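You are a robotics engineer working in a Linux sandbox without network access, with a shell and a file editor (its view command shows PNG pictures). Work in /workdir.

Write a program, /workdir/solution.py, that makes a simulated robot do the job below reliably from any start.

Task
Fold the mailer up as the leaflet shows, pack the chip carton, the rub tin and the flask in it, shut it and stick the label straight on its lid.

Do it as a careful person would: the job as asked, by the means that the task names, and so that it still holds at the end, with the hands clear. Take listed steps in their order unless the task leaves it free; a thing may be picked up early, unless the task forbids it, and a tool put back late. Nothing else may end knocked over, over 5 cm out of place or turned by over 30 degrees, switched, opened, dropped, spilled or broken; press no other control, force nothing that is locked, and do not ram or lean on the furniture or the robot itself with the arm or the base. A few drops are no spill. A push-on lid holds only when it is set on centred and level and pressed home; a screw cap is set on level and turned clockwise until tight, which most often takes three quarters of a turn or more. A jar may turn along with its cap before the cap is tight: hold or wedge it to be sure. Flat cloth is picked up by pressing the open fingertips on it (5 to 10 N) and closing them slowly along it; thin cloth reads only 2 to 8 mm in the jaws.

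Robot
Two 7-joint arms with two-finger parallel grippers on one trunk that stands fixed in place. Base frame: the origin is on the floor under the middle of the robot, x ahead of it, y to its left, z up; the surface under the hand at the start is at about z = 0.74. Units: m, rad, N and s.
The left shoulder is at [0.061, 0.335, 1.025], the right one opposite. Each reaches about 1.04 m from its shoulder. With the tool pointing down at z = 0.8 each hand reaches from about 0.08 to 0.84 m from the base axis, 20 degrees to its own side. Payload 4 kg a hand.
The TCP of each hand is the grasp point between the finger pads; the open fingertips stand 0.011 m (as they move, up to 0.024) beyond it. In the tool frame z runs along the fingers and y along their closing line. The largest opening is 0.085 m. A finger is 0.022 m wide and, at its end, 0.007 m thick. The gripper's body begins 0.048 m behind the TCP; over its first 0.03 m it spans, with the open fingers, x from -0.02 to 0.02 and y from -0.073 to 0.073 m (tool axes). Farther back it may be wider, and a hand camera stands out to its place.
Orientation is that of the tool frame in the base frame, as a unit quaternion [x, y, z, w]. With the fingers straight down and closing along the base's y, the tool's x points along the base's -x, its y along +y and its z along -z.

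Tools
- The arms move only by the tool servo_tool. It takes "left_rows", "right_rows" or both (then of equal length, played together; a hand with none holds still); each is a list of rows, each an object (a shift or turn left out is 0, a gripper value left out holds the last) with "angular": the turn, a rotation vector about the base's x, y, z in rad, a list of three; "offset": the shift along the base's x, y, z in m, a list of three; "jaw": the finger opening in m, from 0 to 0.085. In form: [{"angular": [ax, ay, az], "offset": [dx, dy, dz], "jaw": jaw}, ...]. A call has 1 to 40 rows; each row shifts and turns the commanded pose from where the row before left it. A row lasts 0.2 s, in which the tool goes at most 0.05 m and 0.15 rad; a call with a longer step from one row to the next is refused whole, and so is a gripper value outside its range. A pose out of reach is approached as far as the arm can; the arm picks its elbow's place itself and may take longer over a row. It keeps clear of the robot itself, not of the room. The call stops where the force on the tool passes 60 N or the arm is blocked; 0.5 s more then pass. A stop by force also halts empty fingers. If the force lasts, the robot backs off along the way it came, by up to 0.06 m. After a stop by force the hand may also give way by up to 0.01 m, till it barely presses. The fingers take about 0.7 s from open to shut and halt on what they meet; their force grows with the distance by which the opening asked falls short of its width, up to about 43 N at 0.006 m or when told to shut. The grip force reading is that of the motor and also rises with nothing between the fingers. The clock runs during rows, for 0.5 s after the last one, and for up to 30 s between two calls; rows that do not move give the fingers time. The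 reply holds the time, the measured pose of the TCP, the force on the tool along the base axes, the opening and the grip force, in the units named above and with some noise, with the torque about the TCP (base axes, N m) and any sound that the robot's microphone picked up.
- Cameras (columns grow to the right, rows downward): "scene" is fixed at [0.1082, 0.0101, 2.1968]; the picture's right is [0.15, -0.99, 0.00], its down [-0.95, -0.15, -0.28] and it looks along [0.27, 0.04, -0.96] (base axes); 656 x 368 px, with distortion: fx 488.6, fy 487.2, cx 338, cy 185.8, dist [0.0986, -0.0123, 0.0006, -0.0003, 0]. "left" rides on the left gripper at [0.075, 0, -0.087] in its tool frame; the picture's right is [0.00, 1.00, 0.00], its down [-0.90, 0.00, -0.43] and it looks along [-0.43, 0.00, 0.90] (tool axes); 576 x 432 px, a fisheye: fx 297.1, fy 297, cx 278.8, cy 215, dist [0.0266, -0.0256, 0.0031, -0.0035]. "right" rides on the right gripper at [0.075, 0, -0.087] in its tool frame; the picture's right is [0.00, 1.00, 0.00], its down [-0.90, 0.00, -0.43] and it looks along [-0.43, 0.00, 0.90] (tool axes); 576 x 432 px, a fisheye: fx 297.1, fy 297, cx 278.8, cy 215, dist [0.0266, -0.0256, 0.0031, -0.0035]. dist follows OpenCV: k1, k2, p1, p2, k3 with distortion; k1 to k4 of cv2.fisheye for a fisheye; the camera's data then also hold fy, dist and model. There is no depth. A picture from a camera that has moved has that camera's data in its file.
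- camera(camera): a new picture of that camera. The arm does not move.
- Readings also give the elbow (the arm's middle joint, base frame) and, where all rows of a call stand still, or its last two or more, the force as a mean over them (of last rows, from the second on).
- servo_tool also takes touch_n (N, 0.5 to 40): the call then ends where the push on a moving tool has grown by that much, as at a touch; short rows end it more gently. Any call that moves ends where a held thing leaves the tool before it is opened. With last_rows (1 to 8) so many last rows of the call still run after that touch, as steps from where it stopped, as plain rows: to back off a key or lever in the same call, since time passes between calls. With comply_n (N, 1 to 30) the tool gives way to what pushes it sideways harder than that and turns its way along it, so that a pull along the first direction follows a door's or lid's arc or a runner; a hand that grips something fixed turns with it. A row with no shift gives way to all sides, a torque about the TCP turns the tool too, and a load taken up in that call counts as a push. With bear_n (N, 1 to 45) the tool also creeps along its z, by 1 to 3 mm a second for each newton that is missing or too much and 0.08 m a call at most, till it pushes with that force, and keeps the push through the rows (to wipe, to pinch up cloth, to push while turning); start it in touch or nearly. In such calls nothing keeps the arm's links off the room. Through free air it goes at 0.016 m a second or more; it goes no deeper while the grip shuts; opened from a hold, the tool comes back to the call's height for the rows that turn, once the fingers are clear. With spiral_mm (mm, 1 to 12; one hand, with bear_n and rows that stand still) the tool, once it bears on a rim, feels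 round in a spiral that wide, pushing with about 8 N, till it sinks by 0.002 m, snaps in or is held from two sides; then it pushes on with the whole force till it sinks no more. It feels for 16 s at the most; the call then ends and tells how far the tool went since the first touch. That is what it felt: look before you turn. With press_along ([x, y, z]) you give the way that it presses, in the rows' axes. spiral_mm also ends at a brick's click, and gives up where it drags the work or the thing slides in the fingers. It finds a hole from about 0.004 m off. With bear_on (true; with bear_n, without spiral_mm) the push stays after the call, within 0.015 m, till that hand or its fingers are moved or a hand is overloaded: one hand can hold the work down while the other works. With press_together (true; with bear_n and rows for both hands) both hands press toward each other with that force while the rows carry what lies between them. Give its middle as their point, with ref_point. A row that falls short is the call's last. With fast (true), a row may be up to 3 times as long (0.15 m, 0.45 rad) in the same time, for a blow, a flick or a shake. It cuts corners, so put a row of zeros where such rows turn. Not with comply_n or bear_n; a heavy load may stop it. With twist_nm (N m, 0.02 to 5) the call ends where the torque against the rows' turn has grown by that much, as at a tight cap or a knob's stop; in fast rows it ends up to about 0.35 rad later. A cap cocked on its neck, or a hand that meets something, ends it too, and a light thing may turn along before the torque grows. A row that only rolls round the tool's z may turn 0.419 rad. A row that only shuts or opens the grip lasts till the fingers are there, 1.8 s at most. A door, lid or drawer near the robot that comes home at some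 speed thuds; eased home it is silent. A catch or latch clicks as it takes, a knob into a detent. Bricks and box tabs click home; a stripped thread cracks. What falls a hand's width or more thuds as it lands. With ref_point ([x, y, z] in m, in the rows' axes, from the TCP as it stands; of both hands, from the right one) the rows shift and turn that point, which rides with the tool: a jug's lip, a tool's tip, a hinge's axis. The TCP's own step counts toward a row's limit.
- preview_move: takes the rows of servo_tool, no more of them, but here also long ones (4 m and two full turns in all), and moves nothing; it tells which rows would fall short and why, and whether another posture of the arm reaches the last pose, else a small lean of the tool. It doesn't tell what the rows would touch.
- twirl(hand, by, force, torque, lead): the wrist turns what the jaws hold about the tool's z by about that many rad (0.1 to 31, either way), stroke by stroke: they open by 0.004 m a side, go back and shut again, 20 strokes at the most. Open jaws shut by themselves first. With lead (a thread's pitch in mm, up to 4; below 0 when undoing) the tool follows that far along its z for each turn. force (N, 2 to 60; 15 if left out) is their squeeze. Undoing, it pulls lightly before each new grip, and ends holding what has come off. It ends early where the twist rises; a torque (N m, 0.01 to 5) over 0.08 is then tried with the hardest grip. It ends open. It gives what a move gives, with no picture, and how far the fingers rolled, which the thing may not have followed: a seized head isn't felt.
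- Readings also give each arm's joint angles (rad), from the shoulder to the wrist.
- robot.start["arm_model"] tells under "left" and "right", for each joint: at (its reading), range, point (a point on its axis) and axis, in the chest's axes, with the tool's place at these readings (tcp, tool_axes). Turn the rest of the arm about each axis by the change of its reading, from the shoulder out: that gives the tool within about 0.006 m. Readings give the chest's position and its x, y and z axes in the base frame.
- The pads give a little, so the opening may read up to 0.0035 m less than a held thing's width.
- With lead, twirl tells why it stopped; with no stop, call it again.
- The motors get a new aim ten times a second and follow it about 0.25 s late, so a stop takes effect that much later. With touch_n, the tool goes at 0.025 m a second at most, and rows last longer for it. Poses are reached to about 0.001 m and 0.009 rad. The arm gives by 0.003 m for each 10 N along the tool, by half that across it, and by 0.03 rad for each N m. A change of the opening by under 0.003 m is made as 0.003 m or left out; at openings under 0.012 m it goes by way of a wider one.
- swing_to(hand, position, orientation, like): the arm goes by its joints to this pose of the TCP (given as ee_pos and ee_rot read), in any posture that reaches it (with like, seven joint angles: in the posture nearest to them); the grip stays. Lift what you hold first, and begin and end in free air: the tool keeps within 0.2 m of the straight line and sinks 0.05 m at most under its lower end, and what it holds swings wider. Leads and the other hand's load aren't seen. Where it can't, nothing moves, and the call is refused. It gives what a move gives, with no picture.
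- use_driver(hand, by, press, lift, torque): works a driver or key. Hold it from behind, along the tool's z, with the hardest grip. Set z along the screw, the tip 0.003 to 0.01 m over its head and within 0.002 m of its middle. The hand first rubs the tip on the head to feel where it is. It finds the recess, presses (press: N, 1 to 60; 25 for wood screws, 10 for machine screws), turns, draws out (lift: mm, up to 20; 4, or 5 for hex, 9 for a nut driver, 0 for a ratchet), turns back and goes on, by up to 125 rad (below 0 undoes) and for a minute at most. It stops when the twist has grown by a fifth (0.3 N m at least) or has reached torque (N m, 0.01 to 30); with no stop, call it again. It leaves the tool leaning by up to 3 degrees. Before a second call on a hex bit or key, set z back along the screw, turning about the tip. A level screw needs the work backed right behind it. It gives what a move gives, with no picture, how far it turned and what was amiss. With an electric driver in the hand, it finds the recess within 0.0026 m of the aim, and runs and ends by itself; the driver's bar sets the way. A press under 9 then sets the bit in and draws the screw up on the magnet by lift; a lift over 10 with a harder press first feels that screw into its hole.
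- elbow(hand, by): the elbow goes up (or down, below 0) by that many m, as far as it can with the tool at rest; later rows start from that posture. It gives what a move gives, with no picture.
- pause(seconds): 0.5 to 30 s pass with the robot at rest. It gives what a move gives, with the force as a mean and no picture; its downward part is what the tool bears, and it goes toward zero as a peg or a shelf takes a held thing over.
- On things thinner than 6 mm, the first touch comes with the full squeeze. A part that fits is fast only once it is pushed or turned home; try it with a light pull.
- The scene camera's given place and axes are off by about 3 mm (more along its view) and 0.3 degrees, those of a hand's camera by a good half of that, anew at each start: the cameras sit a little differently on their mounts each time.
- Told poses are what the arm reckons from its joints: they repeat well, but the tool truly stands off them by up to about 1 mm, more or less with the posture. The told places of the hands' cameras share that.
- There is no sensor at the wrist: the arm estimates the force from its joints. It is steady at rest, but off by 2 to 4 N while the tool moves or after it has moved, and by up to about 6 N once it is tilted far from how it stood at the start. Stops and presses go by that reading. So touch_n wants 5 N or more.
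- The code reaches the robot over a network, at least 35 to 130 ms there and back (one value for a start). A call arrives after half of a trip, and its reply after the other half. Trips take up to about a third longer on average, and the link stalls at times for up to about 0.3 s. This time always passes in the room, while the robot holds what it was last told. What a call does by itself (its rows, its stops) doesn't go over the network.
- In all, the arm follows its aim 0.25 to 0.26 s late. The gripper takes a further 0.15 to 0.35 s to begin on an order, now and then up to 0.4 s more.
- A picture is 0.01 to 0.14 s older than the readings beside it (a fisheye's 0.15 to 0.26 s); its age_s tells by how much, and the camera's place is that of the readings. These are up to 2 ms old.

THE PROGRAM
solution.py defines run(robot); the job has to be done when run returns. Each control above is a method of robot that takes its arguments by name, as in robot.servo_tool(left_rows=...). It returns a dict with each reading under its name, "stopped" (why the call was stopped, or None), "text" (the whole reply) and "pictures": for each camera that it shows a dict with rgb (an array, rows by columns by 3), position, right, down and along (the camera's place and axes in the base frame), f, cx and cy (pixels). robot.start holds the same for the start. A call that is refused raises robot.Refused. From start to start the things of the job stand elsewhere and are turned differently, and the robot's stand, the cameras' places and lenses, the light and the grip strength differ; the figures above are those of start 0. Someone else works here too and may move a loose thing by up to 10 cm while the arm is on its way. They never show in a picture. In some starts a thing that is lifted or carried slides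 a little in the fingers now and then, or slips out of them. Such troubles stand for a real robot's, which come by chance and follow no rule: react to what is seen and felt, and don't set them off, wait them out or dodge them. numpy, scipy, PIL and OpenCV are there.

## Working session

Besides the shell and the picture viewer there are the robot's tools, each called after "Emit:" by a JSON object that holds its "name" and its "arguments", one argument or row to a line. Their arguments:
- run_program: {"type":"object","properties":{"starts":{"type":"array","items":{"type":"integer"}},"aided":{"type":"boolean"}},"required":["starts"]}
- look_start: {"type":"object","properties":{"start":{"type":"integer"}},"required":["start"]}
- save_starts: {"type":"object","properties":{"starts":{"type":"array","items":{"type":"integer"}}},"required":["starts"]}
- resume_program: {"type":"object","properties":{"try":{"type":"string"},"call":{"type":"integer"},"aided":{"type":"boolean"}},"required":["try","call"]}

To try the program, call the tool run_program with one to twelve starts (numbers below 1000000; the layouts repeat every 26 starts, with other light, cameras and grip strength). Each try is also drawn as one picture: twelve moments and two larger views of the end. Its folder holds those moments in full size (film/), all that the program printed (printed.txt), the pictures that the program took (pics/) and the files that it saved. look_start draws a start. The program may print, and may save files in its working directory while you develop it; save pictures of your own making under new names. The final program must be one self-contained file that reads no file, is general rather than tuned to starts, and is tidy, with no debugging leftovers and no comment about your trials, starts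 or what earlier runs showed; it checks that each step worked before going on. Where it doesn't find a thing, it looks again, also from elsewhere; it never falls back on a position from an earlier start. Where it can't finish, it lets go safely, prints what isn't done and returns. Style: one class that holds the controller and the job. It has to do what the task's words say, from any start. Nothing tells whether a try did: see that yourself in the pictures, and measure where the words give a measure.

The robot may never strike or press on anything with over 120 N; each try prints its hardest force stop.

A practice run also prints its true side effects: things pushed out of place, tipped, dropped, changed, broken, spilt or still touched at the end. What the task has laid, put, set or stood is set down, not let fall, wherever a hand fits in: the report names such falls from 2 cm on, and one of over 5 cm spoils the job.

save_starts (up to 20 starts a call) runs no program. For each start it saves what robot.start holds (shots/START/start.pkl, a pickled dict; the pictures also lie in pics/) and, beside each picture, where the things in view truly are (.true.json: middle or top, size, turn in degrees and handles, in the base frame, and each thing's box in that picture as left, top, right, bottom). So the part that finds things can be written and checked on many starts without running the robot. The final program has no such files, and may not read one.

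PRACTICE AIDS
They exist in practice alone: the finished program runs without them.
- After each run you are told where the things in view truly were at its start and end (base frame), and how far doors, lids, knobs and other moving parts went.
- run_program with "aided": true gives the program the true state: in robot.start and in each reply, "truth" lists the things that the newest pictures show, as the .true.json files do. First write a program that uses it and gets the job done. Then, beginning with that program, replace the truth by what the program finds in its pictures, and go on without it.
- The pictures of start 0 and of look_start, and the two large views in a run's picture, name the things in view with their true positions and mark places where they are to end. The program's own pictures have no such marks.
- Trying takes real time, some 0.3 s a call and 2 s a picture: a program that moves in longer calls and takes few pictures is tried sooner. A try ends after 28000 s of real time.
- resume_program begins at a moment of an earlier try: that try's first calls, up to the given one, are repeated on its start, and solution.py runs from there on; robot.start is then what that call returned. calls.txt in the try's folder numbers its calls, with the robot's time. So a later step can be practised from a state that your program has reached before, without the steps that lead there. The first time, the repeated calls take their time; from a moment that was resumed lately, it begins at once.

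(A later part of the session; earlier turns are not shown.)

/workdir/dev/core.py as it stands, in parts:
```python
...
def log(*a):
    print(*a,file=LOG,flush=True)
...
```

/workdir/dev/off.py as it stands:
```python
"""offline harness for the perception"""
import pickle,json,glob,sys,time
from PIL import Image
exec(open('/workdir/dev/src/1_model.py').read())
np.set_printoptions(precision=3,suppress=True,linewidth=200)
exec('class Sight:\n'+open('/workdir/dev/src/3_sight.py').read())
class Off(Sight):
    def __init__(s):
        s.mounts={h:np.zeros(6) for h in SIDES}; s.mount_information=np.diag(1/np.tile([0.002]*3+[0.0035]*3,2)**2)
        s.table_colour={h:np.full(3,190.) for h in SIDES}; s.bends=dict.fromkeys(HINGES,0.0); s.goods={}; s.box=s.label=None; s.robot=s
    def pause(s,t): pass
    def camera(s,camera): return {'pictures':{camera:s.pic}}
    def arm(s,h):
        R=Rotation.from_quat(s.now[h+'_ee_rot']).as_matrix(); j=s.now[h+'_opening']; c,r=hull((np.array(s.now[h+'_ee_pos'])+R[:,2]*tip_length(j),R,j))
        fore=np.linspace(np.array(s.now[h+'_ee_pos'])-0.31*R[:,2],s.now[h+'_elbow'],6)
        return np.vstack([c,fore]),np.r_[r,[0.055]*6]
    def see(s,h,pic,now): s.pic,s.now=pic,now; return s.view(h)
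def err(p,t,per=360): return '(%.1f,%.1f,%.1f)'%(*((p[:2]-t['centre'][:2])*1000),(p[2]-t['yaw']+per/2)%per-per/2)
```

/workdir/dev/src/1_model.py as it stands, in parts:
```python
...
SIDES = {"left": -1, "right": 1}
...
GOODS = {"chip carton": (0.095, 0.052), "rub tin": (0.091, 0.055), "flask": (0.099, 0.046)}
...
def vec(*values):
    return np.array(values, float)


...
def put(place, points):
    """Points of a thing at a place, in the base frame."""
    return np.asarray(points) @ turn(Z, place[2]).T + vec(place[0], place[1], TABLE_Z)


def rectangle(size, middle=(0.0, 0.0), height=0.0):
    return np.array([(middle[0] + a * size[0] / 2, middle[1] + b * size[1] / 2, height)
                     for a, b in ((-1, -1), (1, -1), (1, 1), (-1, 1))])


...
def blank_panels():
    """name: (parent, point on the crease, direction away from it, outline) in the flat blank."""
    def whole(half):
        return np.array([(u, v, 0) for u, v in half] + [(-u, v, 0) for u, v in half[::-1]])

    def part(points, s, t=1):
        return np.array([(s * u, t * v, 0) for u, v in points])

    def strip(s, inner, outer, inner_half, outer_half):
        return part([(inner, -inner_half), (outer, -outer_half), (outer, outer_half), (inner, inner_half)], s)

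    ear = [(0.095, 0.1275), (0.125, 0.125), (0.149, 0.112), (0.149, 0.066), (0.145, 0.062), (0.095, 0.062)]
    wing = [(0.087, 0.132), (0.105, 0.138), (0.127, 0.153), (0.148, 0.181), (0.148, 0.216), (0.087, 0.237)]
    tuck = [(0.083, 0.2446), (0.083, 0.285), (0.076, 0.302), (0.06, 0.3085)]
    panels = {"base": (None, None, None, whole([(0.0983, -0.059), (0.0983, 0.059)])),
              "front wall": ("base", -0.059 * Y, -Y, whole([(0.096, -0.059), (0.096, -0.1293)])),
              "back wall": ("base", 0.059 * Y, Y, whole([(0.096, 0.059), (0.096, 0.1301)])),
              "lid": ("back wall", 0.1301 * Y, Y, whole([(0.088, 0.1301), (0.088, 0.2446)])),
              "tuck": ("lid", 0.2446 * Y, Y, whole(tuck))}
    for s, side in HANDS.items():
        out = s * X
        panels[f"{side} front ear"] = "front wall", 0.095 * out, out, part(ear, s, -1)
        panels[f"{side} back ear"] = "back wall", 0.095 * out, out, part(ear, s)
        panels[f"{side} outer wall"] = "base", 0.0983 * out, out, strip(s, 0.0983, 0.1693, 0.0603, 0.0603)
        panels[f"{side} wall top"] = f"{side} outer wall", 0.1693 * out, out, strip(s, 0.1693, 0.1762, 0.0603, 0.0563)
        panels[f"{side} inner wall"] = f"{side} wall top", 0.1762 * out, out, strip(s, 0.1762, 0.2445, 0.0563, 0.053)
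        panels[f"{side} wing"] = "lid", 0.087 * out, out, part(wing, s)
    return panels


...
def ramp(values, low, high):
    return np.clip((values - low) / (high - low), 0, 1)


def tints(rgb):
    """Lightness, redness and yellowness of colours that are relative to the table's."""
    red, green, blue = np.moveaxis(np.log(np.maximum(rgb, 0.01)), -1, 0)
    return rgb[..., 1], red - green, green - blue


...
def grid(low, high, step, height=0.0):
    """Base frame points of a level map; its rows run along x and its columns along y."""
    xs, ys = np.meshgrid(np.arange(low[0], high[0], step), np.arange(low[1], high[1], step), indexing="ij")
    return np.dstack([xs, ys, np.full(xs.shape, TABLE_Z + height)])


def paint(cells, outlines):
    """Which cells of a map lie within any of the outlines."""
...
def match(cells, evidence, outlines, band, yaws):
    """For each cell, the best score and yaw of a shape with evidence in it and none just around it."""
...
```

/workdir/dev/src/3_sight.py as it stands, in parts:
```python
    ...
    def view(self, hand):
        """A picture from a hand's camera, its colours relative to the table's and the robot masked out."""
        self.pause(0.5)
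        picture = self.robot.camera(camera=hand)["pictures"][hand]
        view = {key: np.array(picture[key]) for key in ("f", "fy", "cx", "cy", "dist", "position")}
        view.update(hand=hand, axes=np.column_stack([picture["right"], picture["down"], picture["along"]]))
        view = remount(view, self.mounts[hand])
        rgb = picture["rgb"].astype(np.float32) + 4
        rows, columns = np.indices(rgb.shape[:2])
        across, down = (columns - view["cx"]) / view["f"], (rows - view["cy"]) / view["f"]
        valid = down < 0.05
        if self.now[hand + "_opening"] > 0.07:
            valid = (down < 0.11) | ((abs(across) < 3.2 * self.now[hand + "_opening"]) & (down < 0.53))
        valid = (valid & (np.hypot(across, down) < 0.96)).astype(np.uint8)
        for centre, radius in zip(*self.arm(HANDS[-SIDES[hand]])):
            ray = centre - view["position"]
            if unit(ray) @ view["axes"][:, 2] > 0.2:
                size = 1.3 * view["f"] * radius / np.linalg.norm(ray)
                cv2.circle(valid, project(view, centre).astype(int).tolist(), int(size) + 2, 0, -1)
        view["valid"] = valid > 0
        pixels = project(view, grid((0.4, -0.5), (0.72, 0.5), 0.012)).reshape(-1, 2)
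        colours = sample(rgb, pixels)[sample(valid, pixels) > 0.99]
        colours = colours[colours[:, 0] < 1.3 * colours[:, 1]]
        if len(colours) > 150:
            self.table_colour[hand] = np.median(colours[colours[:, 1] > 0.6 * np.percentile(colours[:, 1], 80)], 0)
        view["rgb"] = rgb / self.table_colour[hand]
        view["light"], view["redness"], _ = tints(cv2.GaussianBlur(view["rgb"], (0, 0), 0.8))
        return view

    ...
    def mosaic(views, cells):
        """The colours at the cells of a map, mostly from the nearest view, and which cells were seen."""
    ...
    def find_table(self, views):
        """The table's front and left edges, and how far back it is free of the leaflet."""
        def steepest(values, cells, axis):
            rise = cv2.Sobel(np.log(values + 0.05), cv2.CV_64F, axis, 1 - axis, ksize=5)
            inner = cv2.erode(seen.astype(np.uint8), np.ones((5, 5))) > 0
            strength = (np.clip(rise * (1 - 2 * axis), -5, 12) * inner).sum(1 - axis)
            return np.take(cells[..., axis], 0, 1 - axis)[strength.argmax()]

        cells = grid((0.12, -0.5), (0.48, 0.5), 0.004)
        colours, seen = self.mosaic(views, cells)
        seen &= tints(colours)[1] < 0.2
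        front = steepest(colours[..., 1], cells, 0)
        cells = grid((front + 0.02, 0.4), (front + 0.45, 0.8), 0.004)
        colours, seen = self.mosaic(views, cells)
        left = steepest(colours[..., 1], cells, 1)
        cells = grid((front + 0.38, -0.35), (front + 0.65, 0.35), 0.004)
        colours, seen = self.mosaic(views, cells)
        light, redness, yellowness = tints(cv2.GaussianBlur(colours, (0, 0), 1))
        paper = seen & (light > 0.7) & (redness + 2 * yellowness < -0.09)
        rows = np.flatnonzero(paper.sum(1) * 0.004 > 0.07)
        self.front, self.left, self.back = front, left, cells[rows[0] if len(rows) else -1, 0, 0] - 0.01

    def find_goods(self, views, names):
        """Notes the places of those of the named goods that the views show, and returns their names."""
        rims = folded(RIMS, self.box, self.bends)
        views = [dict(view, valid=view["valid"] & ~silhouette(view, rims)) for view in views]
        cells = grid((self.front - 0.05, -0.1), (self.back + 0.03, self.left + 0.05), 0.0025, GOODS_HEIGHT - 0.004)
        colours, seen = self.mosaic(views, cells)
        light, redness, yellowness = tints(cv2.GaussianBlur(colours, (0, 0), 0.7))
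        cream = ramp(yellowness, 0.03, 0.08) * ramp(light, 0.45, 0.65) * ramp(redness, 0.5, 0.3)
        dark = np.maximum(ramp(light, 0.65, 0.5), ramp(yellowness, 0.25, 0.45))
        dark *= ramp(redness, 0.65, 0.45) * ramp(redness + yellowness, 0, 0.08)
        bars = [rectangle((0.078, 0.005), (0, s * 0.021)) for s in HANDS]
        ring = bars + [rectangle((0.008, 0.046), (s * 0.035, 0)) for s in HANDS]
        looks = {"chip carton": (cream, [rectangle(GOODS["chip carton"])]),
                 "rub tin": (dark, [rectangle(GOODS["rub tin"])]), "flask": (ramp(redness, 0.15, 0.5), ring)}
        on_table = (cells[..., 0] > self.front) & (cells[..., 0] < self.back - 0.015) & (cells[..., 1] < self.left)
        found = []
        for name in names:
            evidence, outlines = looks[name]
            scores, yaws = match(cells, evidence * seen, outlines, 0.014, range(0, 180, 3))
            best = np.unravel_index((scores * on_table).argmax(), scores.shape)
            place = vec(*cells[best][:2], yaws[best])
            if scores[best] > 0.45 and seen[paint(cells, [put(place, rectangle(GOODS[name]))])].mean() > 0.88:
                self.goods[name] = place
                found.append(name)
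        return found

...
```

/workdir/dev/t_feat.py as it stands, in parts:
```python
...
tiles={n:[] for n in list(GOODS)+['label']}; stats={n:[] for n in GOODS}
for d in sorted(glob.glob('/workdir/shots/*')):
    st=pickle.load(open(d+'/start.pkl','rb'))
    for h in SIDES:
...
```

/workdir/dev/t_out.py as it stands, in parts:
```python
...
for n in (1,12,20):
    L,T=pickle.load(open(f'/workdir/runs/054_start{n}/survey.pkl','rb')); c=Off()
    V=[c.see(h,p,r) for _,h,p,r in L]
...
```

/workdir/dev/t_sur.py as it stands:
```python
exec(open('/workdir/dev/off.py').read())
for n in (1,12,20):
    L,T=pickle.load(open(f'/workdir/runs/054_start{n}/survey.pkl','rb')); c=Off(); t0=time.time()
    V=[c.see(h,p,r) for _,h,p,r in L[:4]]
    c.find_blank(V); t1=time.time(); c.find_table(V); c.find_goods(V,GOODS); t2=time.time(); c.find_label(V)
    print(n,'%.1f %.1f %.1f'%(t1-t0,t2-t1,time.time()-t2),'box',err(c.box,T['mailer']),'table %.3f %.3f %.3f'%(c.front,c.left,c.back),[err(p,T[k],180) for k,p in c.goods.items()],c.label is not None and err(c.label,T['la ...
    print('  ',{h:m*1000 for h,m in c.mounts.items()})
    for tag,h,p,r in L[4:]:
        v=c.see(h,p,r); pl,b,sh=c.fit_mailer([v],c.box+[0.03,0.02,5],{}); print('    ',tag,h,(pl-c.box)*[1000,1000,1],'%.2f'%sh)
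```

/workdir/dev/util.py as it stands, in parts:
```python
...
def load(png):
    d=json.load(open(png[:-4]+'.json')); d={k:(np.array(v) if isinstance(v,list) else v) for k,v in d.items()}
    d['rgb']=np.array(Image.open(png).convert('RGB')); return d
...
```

View /workdir/pics/b.png

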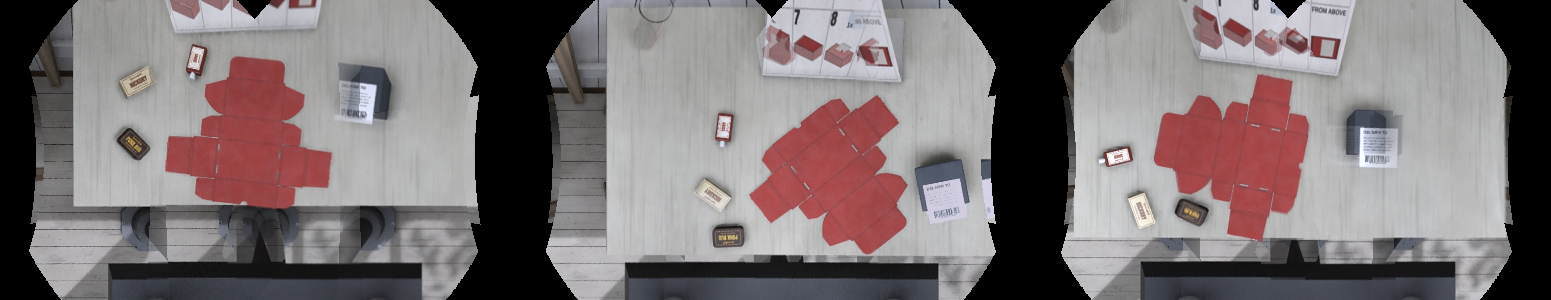

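View /workdir/pics/a.png

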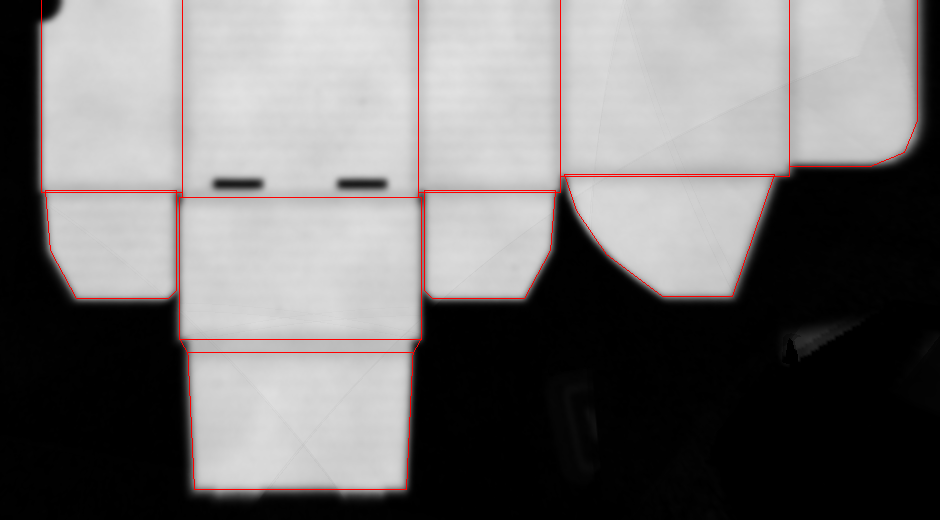

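```bash
cd /workdir; python - <<'E'
s=open('dev/src/3_sight.py').read()
a=s.index('        def steepest('); b=s.index('        cells = grid((front + 0.38')
s=s[:a]+'''        def edge(cells, axis, outward):
            colours, seen = self.mosaic(views, cells)
            rise = cv2.Sobel(np.log(colours[..., 1] + 0.05), cv2.CV_64F, axis, 1 - axis)
            bare = cv2.erode((seen & (tints(colours)[1] < 0.2)).astype(np.uint8), np.ones((5, 5)))
            share = ((abs(rise) > 0.3) * bare).sum(1 - axis) / np.maximum(bare.sum(1 - axis), 40)
            places = np.take(cells[..., axis], 0, 1 - axis)[share >= min(0.55, share.max())]
            return outward * (np.min(outward * places) + 0.002)

        front = edge(grid((0.12, -0.5), (0.48, 0.5), 0.004), 0, -1)
        left = edge(grid((front + 0.02, 0.4), (front + 0.45, 0.8), 0.004), 1, 1)
'''+s[b:]
open('dev/src/3_sight.py','w').write(s)
s=open('dev/src/1_model.py').read()
s=s.replace("(0.083, 0.2446), (0.083, 0.285), (0.076, 0.302), (0.06, 0.3085)","(0.0817, 0.2446), (0.0817, 0.29), (0.076, 0.302), (0.064, 0.3085)")
s=s.replace("(0.087, 0.132), (0.105, 0.138), (0.127, 0.153), (0.148, 0.181)","(0.087, 0.132), (0.107, 0.138), (0.127, 0.154), (0.148, 0.181)")
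s=s.replace("(0.096, -0.1293)","(0.096, -0.1298)")
open('dev/src/1_model.py','w').write(s)
E
python dev/t_sur.py
```

```text
1 0.5 1.4 0.4 box (0.2,0.7,0.4) table 0.382 0.578 1.020 ['(0.5,0.0,0.0)', '(0.0,0.5,3.0)', '(7.5,-3.0,2.0)'] (1.3,-1.9,-0.1)
   {'left': array([ 1.466, -0.575, -1.615, -0.201,  1.584,  1.565]), 'right': array([ 0.262,  0.176, -0.035, -2.94 ,  0.848, -2.724])}
     c1 right [ 1.103  1.504 -0.063] 0.96
     c2 right [ 0.608 -2.359  0.138] 0.91
     c1 left [-0.187 -0.64   0.066] 0.92
     c2 left [ 0.722  1.434 -0.067] 0.96
12 0.5 1.0 0.3 box (-1.1,-0.3,0.2) table 0.230 0.530 0.760 ['(6.0,-1.5,2.0)', '(1.5,-0.5,-3.0)', '(8.5,-2.0,-5.0)'] (-1.0,1.1,-0.1)
   {'left': array([ 0.946,  0.141, -2.185, -0.199,  0.639,  1.135]), 'right': array([ 0.481, -1.116, -1.047, -3.902, -2.645,  1.367])}
     c1 right [0.035 0.097 0.088] 0.97
     c2 right [-0.727  0.153  0.102] 0.96
     c1 left [ 0.783  1.048 -0.019] 0.89
     c2 left [ 2.46   1.306 -0.074] 0.97
20 0.5 1.3 0.4 box (1.1,2.3,0.1) table 0.282 0.678 0.920 ['(3.0,2.5,-2.0)', '(2.5,1.0,-1.0)', '(367.0,-365.5,-44.0)'] (0.8,2.1,-0.4)
   {'left': array([-0.052, -0.209, -3.305, -5.917,  1.263, -0.551]), 'right': array([ 1.847, -1.875, -0.992, -1.933,  2.2  ,  1.428])}
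     c1 right [ 1.659 -0.339  0.028] 0.94
     c2 right [-0.538 -3.794  0.211] 0.97
     c1 left [-0.084 -0.895  0.001] 0.98
     c2 left [ 0.446 -0.711 -0.191] 0.92
```

```bash
cd /workdir; python - <<'E'
s=open('dev/src/3_sight.py').read()
a=s.index('        def edge(cells'); b=s.index('    def find_goods')
s=s[:a]+'''        def steps(cells, axis):
            colours, seen = self.mosaic(views, cells)
            rise = cv2.Sobel(np.log(colours[..., 1] + 0.05), cv2.CV_64F, axis, 1 - axis)
            bare = cv2.erode((seen & (tints(colours)[1] < 0.2)).astype(np.uint8), np.ones((5, 5)))
            return (abs(rise) > 0.3) * bare, bare

        def edge(cells, axis, outward):
            stepped, bare = steps(cells, axis)
            share = stepped.sum(1 - axis) / np.maximum(bare.sum(1 - axis), 40)
            places = np.take(cells[..., axis], 0, 1 - axis)[share >= min(0.55, share.max())]
            return outward * (np.min(outward * places) + 0.002)

        self.front = edge(grid((0.12, -0.5), (0.48, 0.5), 0.004), 0, -1)
        self.left = edge(grid((self.front + 0.02, 0.4), (self.front + 0.45, 0.8), 0.004), 1, 1)
        cells = grid((self.front + 0.42, -0.4), (self.front + 0.62, 0.4), 0.004)
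        lines = cv2.HoughLinesP(steps(cells, 0)[0], 1, np.pi / 180, 45, minLineLength=55, maxLineGap=3)
        self.back = cells[-1 if lines is None else lines[:, 0, 1::2].min(), 0, 0]

'''+s[b:]
open('dev/src/3_sight.py','w').write(s)
E
python dev/t_sur.py | grep table
cat > dev/t_goods.py <<'E'
exec(open('/workdir/dev/off.py').read().replace("exec('class Sight:\\n'+open('/workdir/dev/src/3_sight.py').read())","exec('class Sight:\\n'+open('/workdir/dev/src/3_sight.py').read().replace('            if scores[best] > 0.45','            self.sc[name]=(scores[best],place)\\n            if scores[best] > 0.45'))"))
import collections
good=collections.defaultdict(list); bad=collections.defaultdict(list); lab=[]
for d in sorted(glob.glob('/workdir/shots/*')):
    st=pickle.load(open(d+'/start.pkl','rb')); T={}
    for f in glob.glob(d+'/pics/*.true.json'):
        for t in json.load(open(f))['things']: T[t['name']]=t
    if 'mailer' not in T: continue
    c=Off(); c.sc={}; V=[c.see(h,st['pictures'][h],st) for h in SIDES]; c.box=vec(*T['mailer']['centre'][:2],T['mailer']['yaw'])
    xs=[T[n]['centre'][0] for n in list(GOODS)+['mailer'] if n in T]
    c.front,c.back,c.left=min(xs)-0.05,max(xs)+0.06,0.53+0.1*any(T[n]['centre'][1]>0.48 for n in GOODS if n in T)
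    F=c.find_goods(V,GOODS)
    for n in GOODS:
        if n in T and n in F:
            e=np.linalg.norm(c.sc[n][1][:2]-T[n]['centre'][:2])
            (good if e<0.03 else bad)[n].append((round(float(c.sc[n][0]),2),int(e*1000),int(abs((c.sc[n][1][2]-T[n]['yaw']+90)%180-90))) if e<0.03 else (d.split('/')[-1],round(float(c.sc[n][0]),2),c.sc[n][1]))
for n in GOODS: print(n,sorted(good[n]),'\n  BAD',bad[n])
E
python dev/t_goods.py
```

```text
1 0.5 0.9 0.3 box (0.2,0.7,0.4) table 0.382 0.578 0.894 ['(0.5,0.0,0.0)', '(0.0,0.5,3.0)', '(7.5,-3.0,2.0)'] (1.3,-1.9,-0.1)
12 0.4 0.8 0.3 box (-1.1,-0.3,0.2) table 0.230 0.530 0.754 ['(6.0,-1.5,2.0)', '(1.5,-0.5,-3.0)', '(8.5,-2.0,-5.0)'] (-1.0,1.1,-0.1)
20 0.3 0.7 0.2 box (1.1,2.3,0.1) table 0.282 0.678 0.766 ['(3.0,2.5,-2.0)', '(2.5,1.0,-1.0)'] (0.8,2.1,-0.4)
chip carton [(0.58, 29, 67), (0.61, 6, 0), (0.63, 25, 67), (0.7, 10, 12), (0.73, 1, 0), (0.74, 2, 10), (0.77, 1, 1), (0.8, 1, 3), (0.82, 3, 0), (0.82, 5, 3), (0.82, 6, 2), (0.83, 6, 3), (0.84, 7, 0), (0.85, 6, 3), (0.87, 4, 1), (0.88, 1, 2), (0.88, 2, 2), (0.88, 4, 1), (0.89, 3, 0), (0.9, 2, 0), (0.9, 4, 2), (0.91, 0, 1), (0.91, 1, 2), (0.91, 3, 0), (0.92, 2, 0), (0.92, 2, 2), (0.92, 5, 0), (0.93, 1, 1), (0.93, 1, 1), (0.93, 1, 2), (0.93, 2, 1), (0.93, 2, 2), (0.93, 3, 2), (0.93, 3, 2), (0.94, 0, 0), (0.94, 0, 1)] 
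  BAD []
rub tin [(0.65, 5, 8), (0.68, 2, 4), (0.78, 12, 1), (0.79, 1, 3), (0.81, 3, 0), (0.82, 2, 4), (0.83, 2, 3), (0.84, 2, 2), (0.85, 2, 4), (0.85, 6, 3), (0.86, 2, 2), (0.86, 4, 1), (0.86, 4, 2), (0.87, 2, 4), (0.87, 5, 0), (0.88, 0, 1), (0.88, 2, 2), (0.88, 2, 3), (0.88, 4, 3), (0.88, 5, 4), (0.88, 9, 3), (0.89, 0, 2), (0.89, 0, 4), (0.89, 1, 1), (0.89, 1, 3), (0.89, 2, 2), (0.89, 2, 4), (0.89, 3, 0), (0.9, 4, 0), (0.91, 1, 3), (0.91, 1, 3), (0.91, 2, 1), (0.91, 7, 2), (0.92, 2, 1), (0.93, 2, 1)] 
  BAD [('12', 0.48, array([ 0.599,  0.528, 87.   ]))]
flask [(0.45, 10, 1), (0.46, 8, 2), (0.46, 10, 1), (0.46, 11, 3), (0.47, 13, 6), (0.48, 7, 2), (0.48, 8, 2), (0.48, 8, 3), (0.49, 4, 1), (0.49, 11, 3), (0.5, 5, 2), (0.5, 6, 2), (0.5, 10, 0), (0.5, 10, 3), (0.5, 13, 2), (0.52, 8, 2), (0.54, 4, 2), (0.54, 11, 1), (0.55, 11, 1), (0.56, 12, 0)] 
  BAD []
```

```bash
cd /workdir; python - <<'E'
s=open('dev/src/3_sight.py').read()
a=s.index('        bars = ['); b=s.index('        on_table =')
s=s[:a]+'''        red = ramp(redness, 0.15, 0.4).astype(np.float32)
        ringed = cv2.morphologyEx(red, cv2.MORPH_CLOSE, cv2.getStructuringElement(cv2.MORPH_ELLIPSE, (19, 19)))
        ringed *= ramp(cv2.blur(ringed - red, (15, 15)), 0.05, 0.2)
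        looks = {"chip carton": (cream, GOODS["chip carton"]), "rub tin": (dark, GOODS["rub tin"]),
                 "flask": (ringed, (0.078, GOODS["flask"][1]))}
'''+s[b:]
s=s.replace('''            evidence, outlines = looks[name]
            scores, yaws = match(cells, evidence * seen, outlines, 0.014, range(0, 180, 3))''','''            evidence, size = looks[name]
            scores, yaws = match(cells, evidence * seen, [rectangle(size)], 0.014, range(0, 180, 3))''')
s=s.replace("if scores[best] > 0.45","if scores[best] > 0.55")
open('dev/src/3_sight.py','w').write(s)
s=open('dev/t_goods.py').read().replace('0.45','0.55').replace("(scores[best],place)","(scores[best],place,(scores*on_table*(np.linalg.norm(cells[...,:2]-place[:2],axis=-1)>0.07)).max())")
s=s.replace("    for n in GOODS:\n        if n in T and n in F","    for n in GOODS:\n        second[n].append(round(float(c.sc[n][2]),2))\n        if n in T and n not in F: miss[n].append((d.split('/')[-1],round(float(c.sc[n][0]),2)))\n        if n in T and n in F").replace("lab=[]","second=collections.defaultdict(list);miss=collections.defaultdict(list)")
s=s.replace("sorted(good[n]),","len(good[n]),sorted(good[n])[:5],np.max(good[n],0),'2nd',sorted(second[n])[-4:],'miss',miss[n],")
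open('dev/t_goods.py','w').write(s)
E
python dev/t_goods.py; python dev/t_sur.py | grep table
```

```text
chip carton 36 [(0.58, 29, 67), (0.61, 6, 0), (0.63, 25, 67), (0.7, 10, 12), (0.73, 1, 0)] [ 0.94 29.   67.  ] 2nd [0.22, 0.25, 0.26, 0.31] miss [('104', 0.22), ('20', 0.52)] 
  BAD []
rub tin 35 [(0.65, 5, 8), (0.68, 2, 4), (0.78, 12, 1), (0.79, 1, 3), (0.81, 3, 0)] [ 0.93 12.    8.  ] 2nd [0.38, 0.4, 0.52, 0.53] miss [('12', 0.48), ('16', 0.34), ('19', 0.45)] 
  BAD []
flask 30 [(0.56, 5, 1), (0.6, 6, 16), (0.62, 7, 2), (0.63, 9, 3), (0.63, 10, 10)] [ 0.86 15.   16.  ] 2nd [0.09, 0.11, 0.16, 0.43] miss [('1', 0.5), ('15', 0.19), ('25', 0.05), ('3', 0.04), ('320', 0.28), ('347', 0.68), ('6', 0.53), ('8', 0.13)] 
  BAD []
1 0.4 0.9 0.3 box (0.2,0.7,0.4) table 0.382 0.578 0.894 ['(0.5,0.0,0.0)', '(0.0,0.5,3.0)', '(7.5,-3.0,-1.0)'] (1.3,-1.9,-0.1)
12 0.5 0.9 0.3 box (-1.1,-0.3,0.2) table 0.230 0.530 0.754 ['(1.5,-0.5,-3.0)', '(8.5,-2.0,4.0)'] (-1.0,1.1,-0.1)
20 0.4 0.9 0.3 box (1.1,2.3,0.1) table 0.282 0.678 0.766 ['(2.5,1.0,-1.0)', '(4.5,-5.5,1.0)'] (0.8,2.1,-0.4)
```

```bash
cd /workdir; cat > dev/t_c.py <<'E'
exec(open('/workdir/dev/off.py').read())
rows=[]
for n in (1,12,20):
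    L,T=pickle.load(open(f'/workdir/runs/054_start{n}/survey.pkl','rb')); c=Off()
    V=[c.see(h,p,r) for _,h,p,r in L[:4]]; print(n,c.table_colour)
    t=T['chip carton']; x,y=t['centre'][:2]; cells=grid((x-0.1,y-0.1),(x+0.1,y+0.1),0.0025,0.012); row=[]
    for vs in ([V[0]],[V[2]],V):
        col,seen=c.mosaic(vs,cells); l,r,yy=tints(cv2.GaussianBlur(col,(0,0),0.7)); m=paint(cells,[put((x,y,t['yaw']),rectangle((0.08,0.04)))])
        print('   ',np.percentile(l[m],[10,50,90]),np.percentile(r[m],[10,50,90]),np.percentile(yy[m],[10,50,90]),np.percentile(yy[~m],[10,50,90]),np.percentile((r+yy)[m],[10,50,90]),np.percentile((r+yy)[~m],[10,50,90]))
        row+=[col*180,np.dstack([ramp(yy,-0.1,0.2)*255]*3)]
    rows.append(np.hstack([r[:80,:80] for r in row]))
Image.fromarray(np.clip(np.vstack(rows),0,255).astype(np.uint8)).resize((960,480)).save('/workdir/pics/a.png')
E
python dev/t_c.py
```

```text
1 {'left': array([202.694, 198.338, 180.831], dtype=float32), 'right': array([201.976, 185.98 , 162.101], dtype=float32)}
    [1. 1. 1.] [0. 0. 0.] [0. 0. 0.] [0.   0.   0.01] [0. 0. 0.] [0.    0.    0.012]
    [0.558 0.932 1.016] [0.051 0.074 0.214] [0.121 0.133 0.202] [-0.     0.005  0.018] [0.175 0.208 0.414] [-0.002  0.007  0.023]
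    [0.558 0.932 1.016] [0.051 0.074 0.214] [0.121 0.133 0.202] [0.    0.006 0.021] [0.175 0.208 0.414] [-0.003  0.008  0.027]
12 {'left': array([193.314, 184.207, 162.375], dtype=float32), 'right': array([215.666, 220.867, 202.044], dtype=float32)}
    [0.821 1.138 1.244] [0.004 0.036 0.12 ] [0.032 0.046 0.088] [-0.006 -0.002  0.013] [0.042 0.099 0.173] [-0.01  -0.004  0.029]
    [0.802 1.084 1.199] [0.015 0.041 0.111] [0.018 0.046 0.094] [-0.006  0.     0.006] [0.041 0.103 0.167] [-0.009 -0.001  0.011]
    [0.817 1.132 1.24 ] [0.005 0.036 0.12 ] [0.032 0.046 0.088] [-0.006 -0.002  0.016] [0.042 0.101 0.173] [-0.01  -0.004  0.033]
20 {'left': array([156.359, 149.81 , 138.883], dtype=float32), 'right': array([174.031, 167.   , 151.332], dtype=float32)}
    [0.991 1.    1.254] [0.    0.015 0.057] [0.    0.002 0.061] [-0.003  0.     0.005] [0.    0.02  0.094] [-0.009  0.     0.001]
    [0.91  1.235 1.346] [0.024 0.041 0.097] [0.021 0.058 0.072] [-0.014 -0.005  0.004] [0.082 0.102 0.124] [-0.017 -0.011  0.009]
    [0.912 1.234 1.345] [0.024 0.041 0.096] [0.021 0.058 0.072] [-0.014 -0.005  0.007] [0.082 0.102 0.123] [-0.017 -0.011  0.011]
```

View /workdir/pics/a.png

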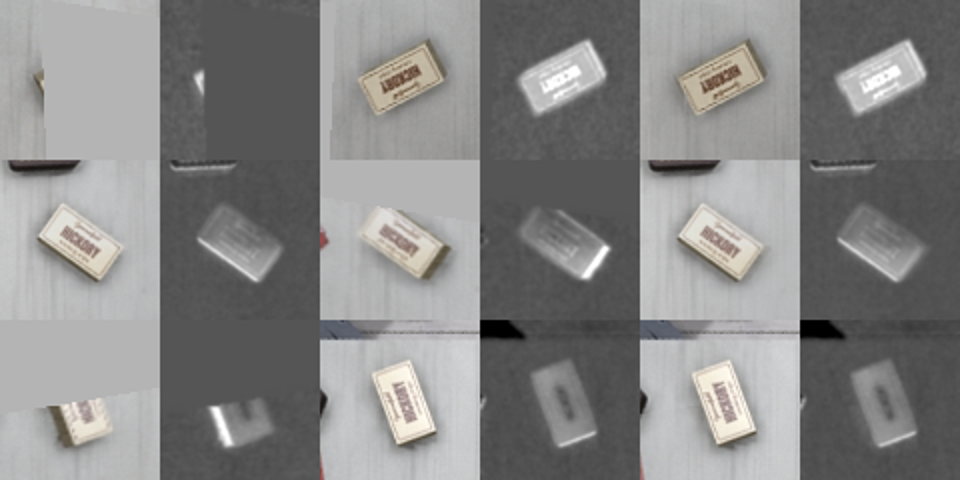

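```bash
cd /workdir; python - <<'E'
s=open('dev/src/3_sight.py').read()
s=s.replace("cream = ramp(yellowness, 0.03, 0.08) * ramp(light, 0.45, 0.65) * ramp(redness, 0.5, 0.3)","cream = ramp(redness + yellowness, 0.035, 0.075) * ramp(light, 0.45, 0.65) * ramp(redness, 0.4, 0.2)")
s=s.replace("ramp(redness + yellowness, 0, 0.08)","ramp(redness + yellowness, -0.12, -0.04)")
open('dev/src/3_sight.py','w').write(s)
E
python dev/t_goods.py; python dev/t_sur.py | grep table;  grep -h -o -E "stopped.*|out of reach.*" runs/*/log.txt | sed -E 's/[0-9.]+/N/g' | sort | uniq -c | sort -rn | head -8; grep -h -E "resumed after|force on the tool|blocked" runs/*/log.txt | grep -o -E "in row.*" | sed -E 's/[0-9.]+/N/g' | cut -c1-110| sort | uniq -c | sort -rn | head; grep -h heard runs/*/log.txt | grep -o "heard[^|]*" | sort | uniq -c; head -5 runs/044_start17/calls.txt | cut -c1-200
```

```text
chip carton 35 [(0.66, 25, 67), (0.7, 12, 12), (0.72, 4, 0), (0.72, 6, 2), (0.74, 7, 1)] [ 0.95 25.   67.  ] 2nd [0.42, 0.43, 0.45, 0.48] miss [('104', 0.37), ('20', 0.67)] 
  BAD [('2', 0.62, array([  0.731,   0.278, 171.   ]))]
rub tin 35 [(0.72, 5, 2), (0.77, 2, 1), (0.83, 12, 1), (0.84, 3, 3), (0.84, 6, 0)] [ 0.95 12.    5.  ] 2nd [0.49, 0.49, 0.49, 0.55] miss [('12', 0.49), ('16', 0.39), ('19', 0.53)] 
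  BAD []
flask 30 [(0.56, 5, 1), (0.6, 6, 16), (0.62, 7, 2), (0.63, 9, 3), (0.63, 10, 10)] [ 0.86 15.   16.  ] 2nd [0.09, 0.11, 0.16, 0.43] miss [('1', 0.5), ('15', 0.19), ('25', 0.05), ('3', 0.04), ('320', 0.28), ('347', 0.68), ('6', 0.53), ('8', 0.13)] 
  BAD []
1 0.4 0.8 0.3 box (0.2,0.7,0.4) table 0.382 0.578 0.894 ['(0.5,0.0,0.0)', '(0.0,0.5,0.0)', '(7.5,-3.0,-1.0)'] (1.3,-1.9,-0.1)
12 0.4 0.8 0.3 box (-1.1,-0.3,0.2) table 0.230 0.530 0.754 ['(3.5,-1.5,-1.0)', '(4.0,-0.5,3.0)', '(8.5,-2.0,4.0)'] (-1.0,1.1,-0.1)
20 0.4 0.8 0.3 box (1.1,2.3,0.1) table 0.282 0.678 0.766 ['(3.0,0.0,1.0)', '(5.0,3.5,2.0)', '(4.5,-5.5,1.0)'] (0.8,2.1,-0.4)
      6 stopped', 'text', 'time', "left joints allow a turn about the tool's z of", 'truth', 'pictures']
      4 stopped in row N (right hand): the force on the tool changed by as much as was asked; the commanded pose now lies on the row's line, as far along as the tool got stopped in row N (right hand): the force on the tool changed by as much as was asked; the commanded pose now lies on the row's line, as far along as the tool got |  M[N, N, N] -N tN
      4 out of reach, approached as far as the arm can: row N (row N: joint N at its end (N is at the shoulder); short by N m and N rad) | 
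      3 stopped in row N (left hand): the held thing left the tool; 
      3 out of reach, approached as far as the arm can: row N (row N: joint N at its end (N is at the shoulder); short by N m and N rad) |  M[N, N, N] -N tN
      2 stopped', 'text', 'time', 'truth', 'pictures']
      2 stopped in row N (right hand): the held thing left the tool;
      2 out of reach, approached as far as the arm can: row N (row N: the arm would meet the robot's body; short by N m and N rad) | M(N,N,N) yN tN
      4 in row N (right hand): the force on the tool changed by as much as was asked; the commanded pose now lies on t
      3 in row N (left hand): the held thing left the tool; 
      2 in row N (right hand): the held thing left the tool;
      2 in row N (right hand): the force on the tool passed its limit at N N (the readings are from after the stop) | 
      2 in row N (right hand): the force on the tool passed its limit at N N (the readings are from after the stop) st
      2 in row N (right hand): the force on the tool changed by as much as was asked |  M[N, N, N] -N tN
      1 in row N (right hand): the held thing left the tool
      2 heard: click, click 
1 2.6 s servo_tool
2 3.7 s servo_tool
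3 4.5 s servo_tool
4 5.3 s servo_tool
5 9.2 s servo_tool
```

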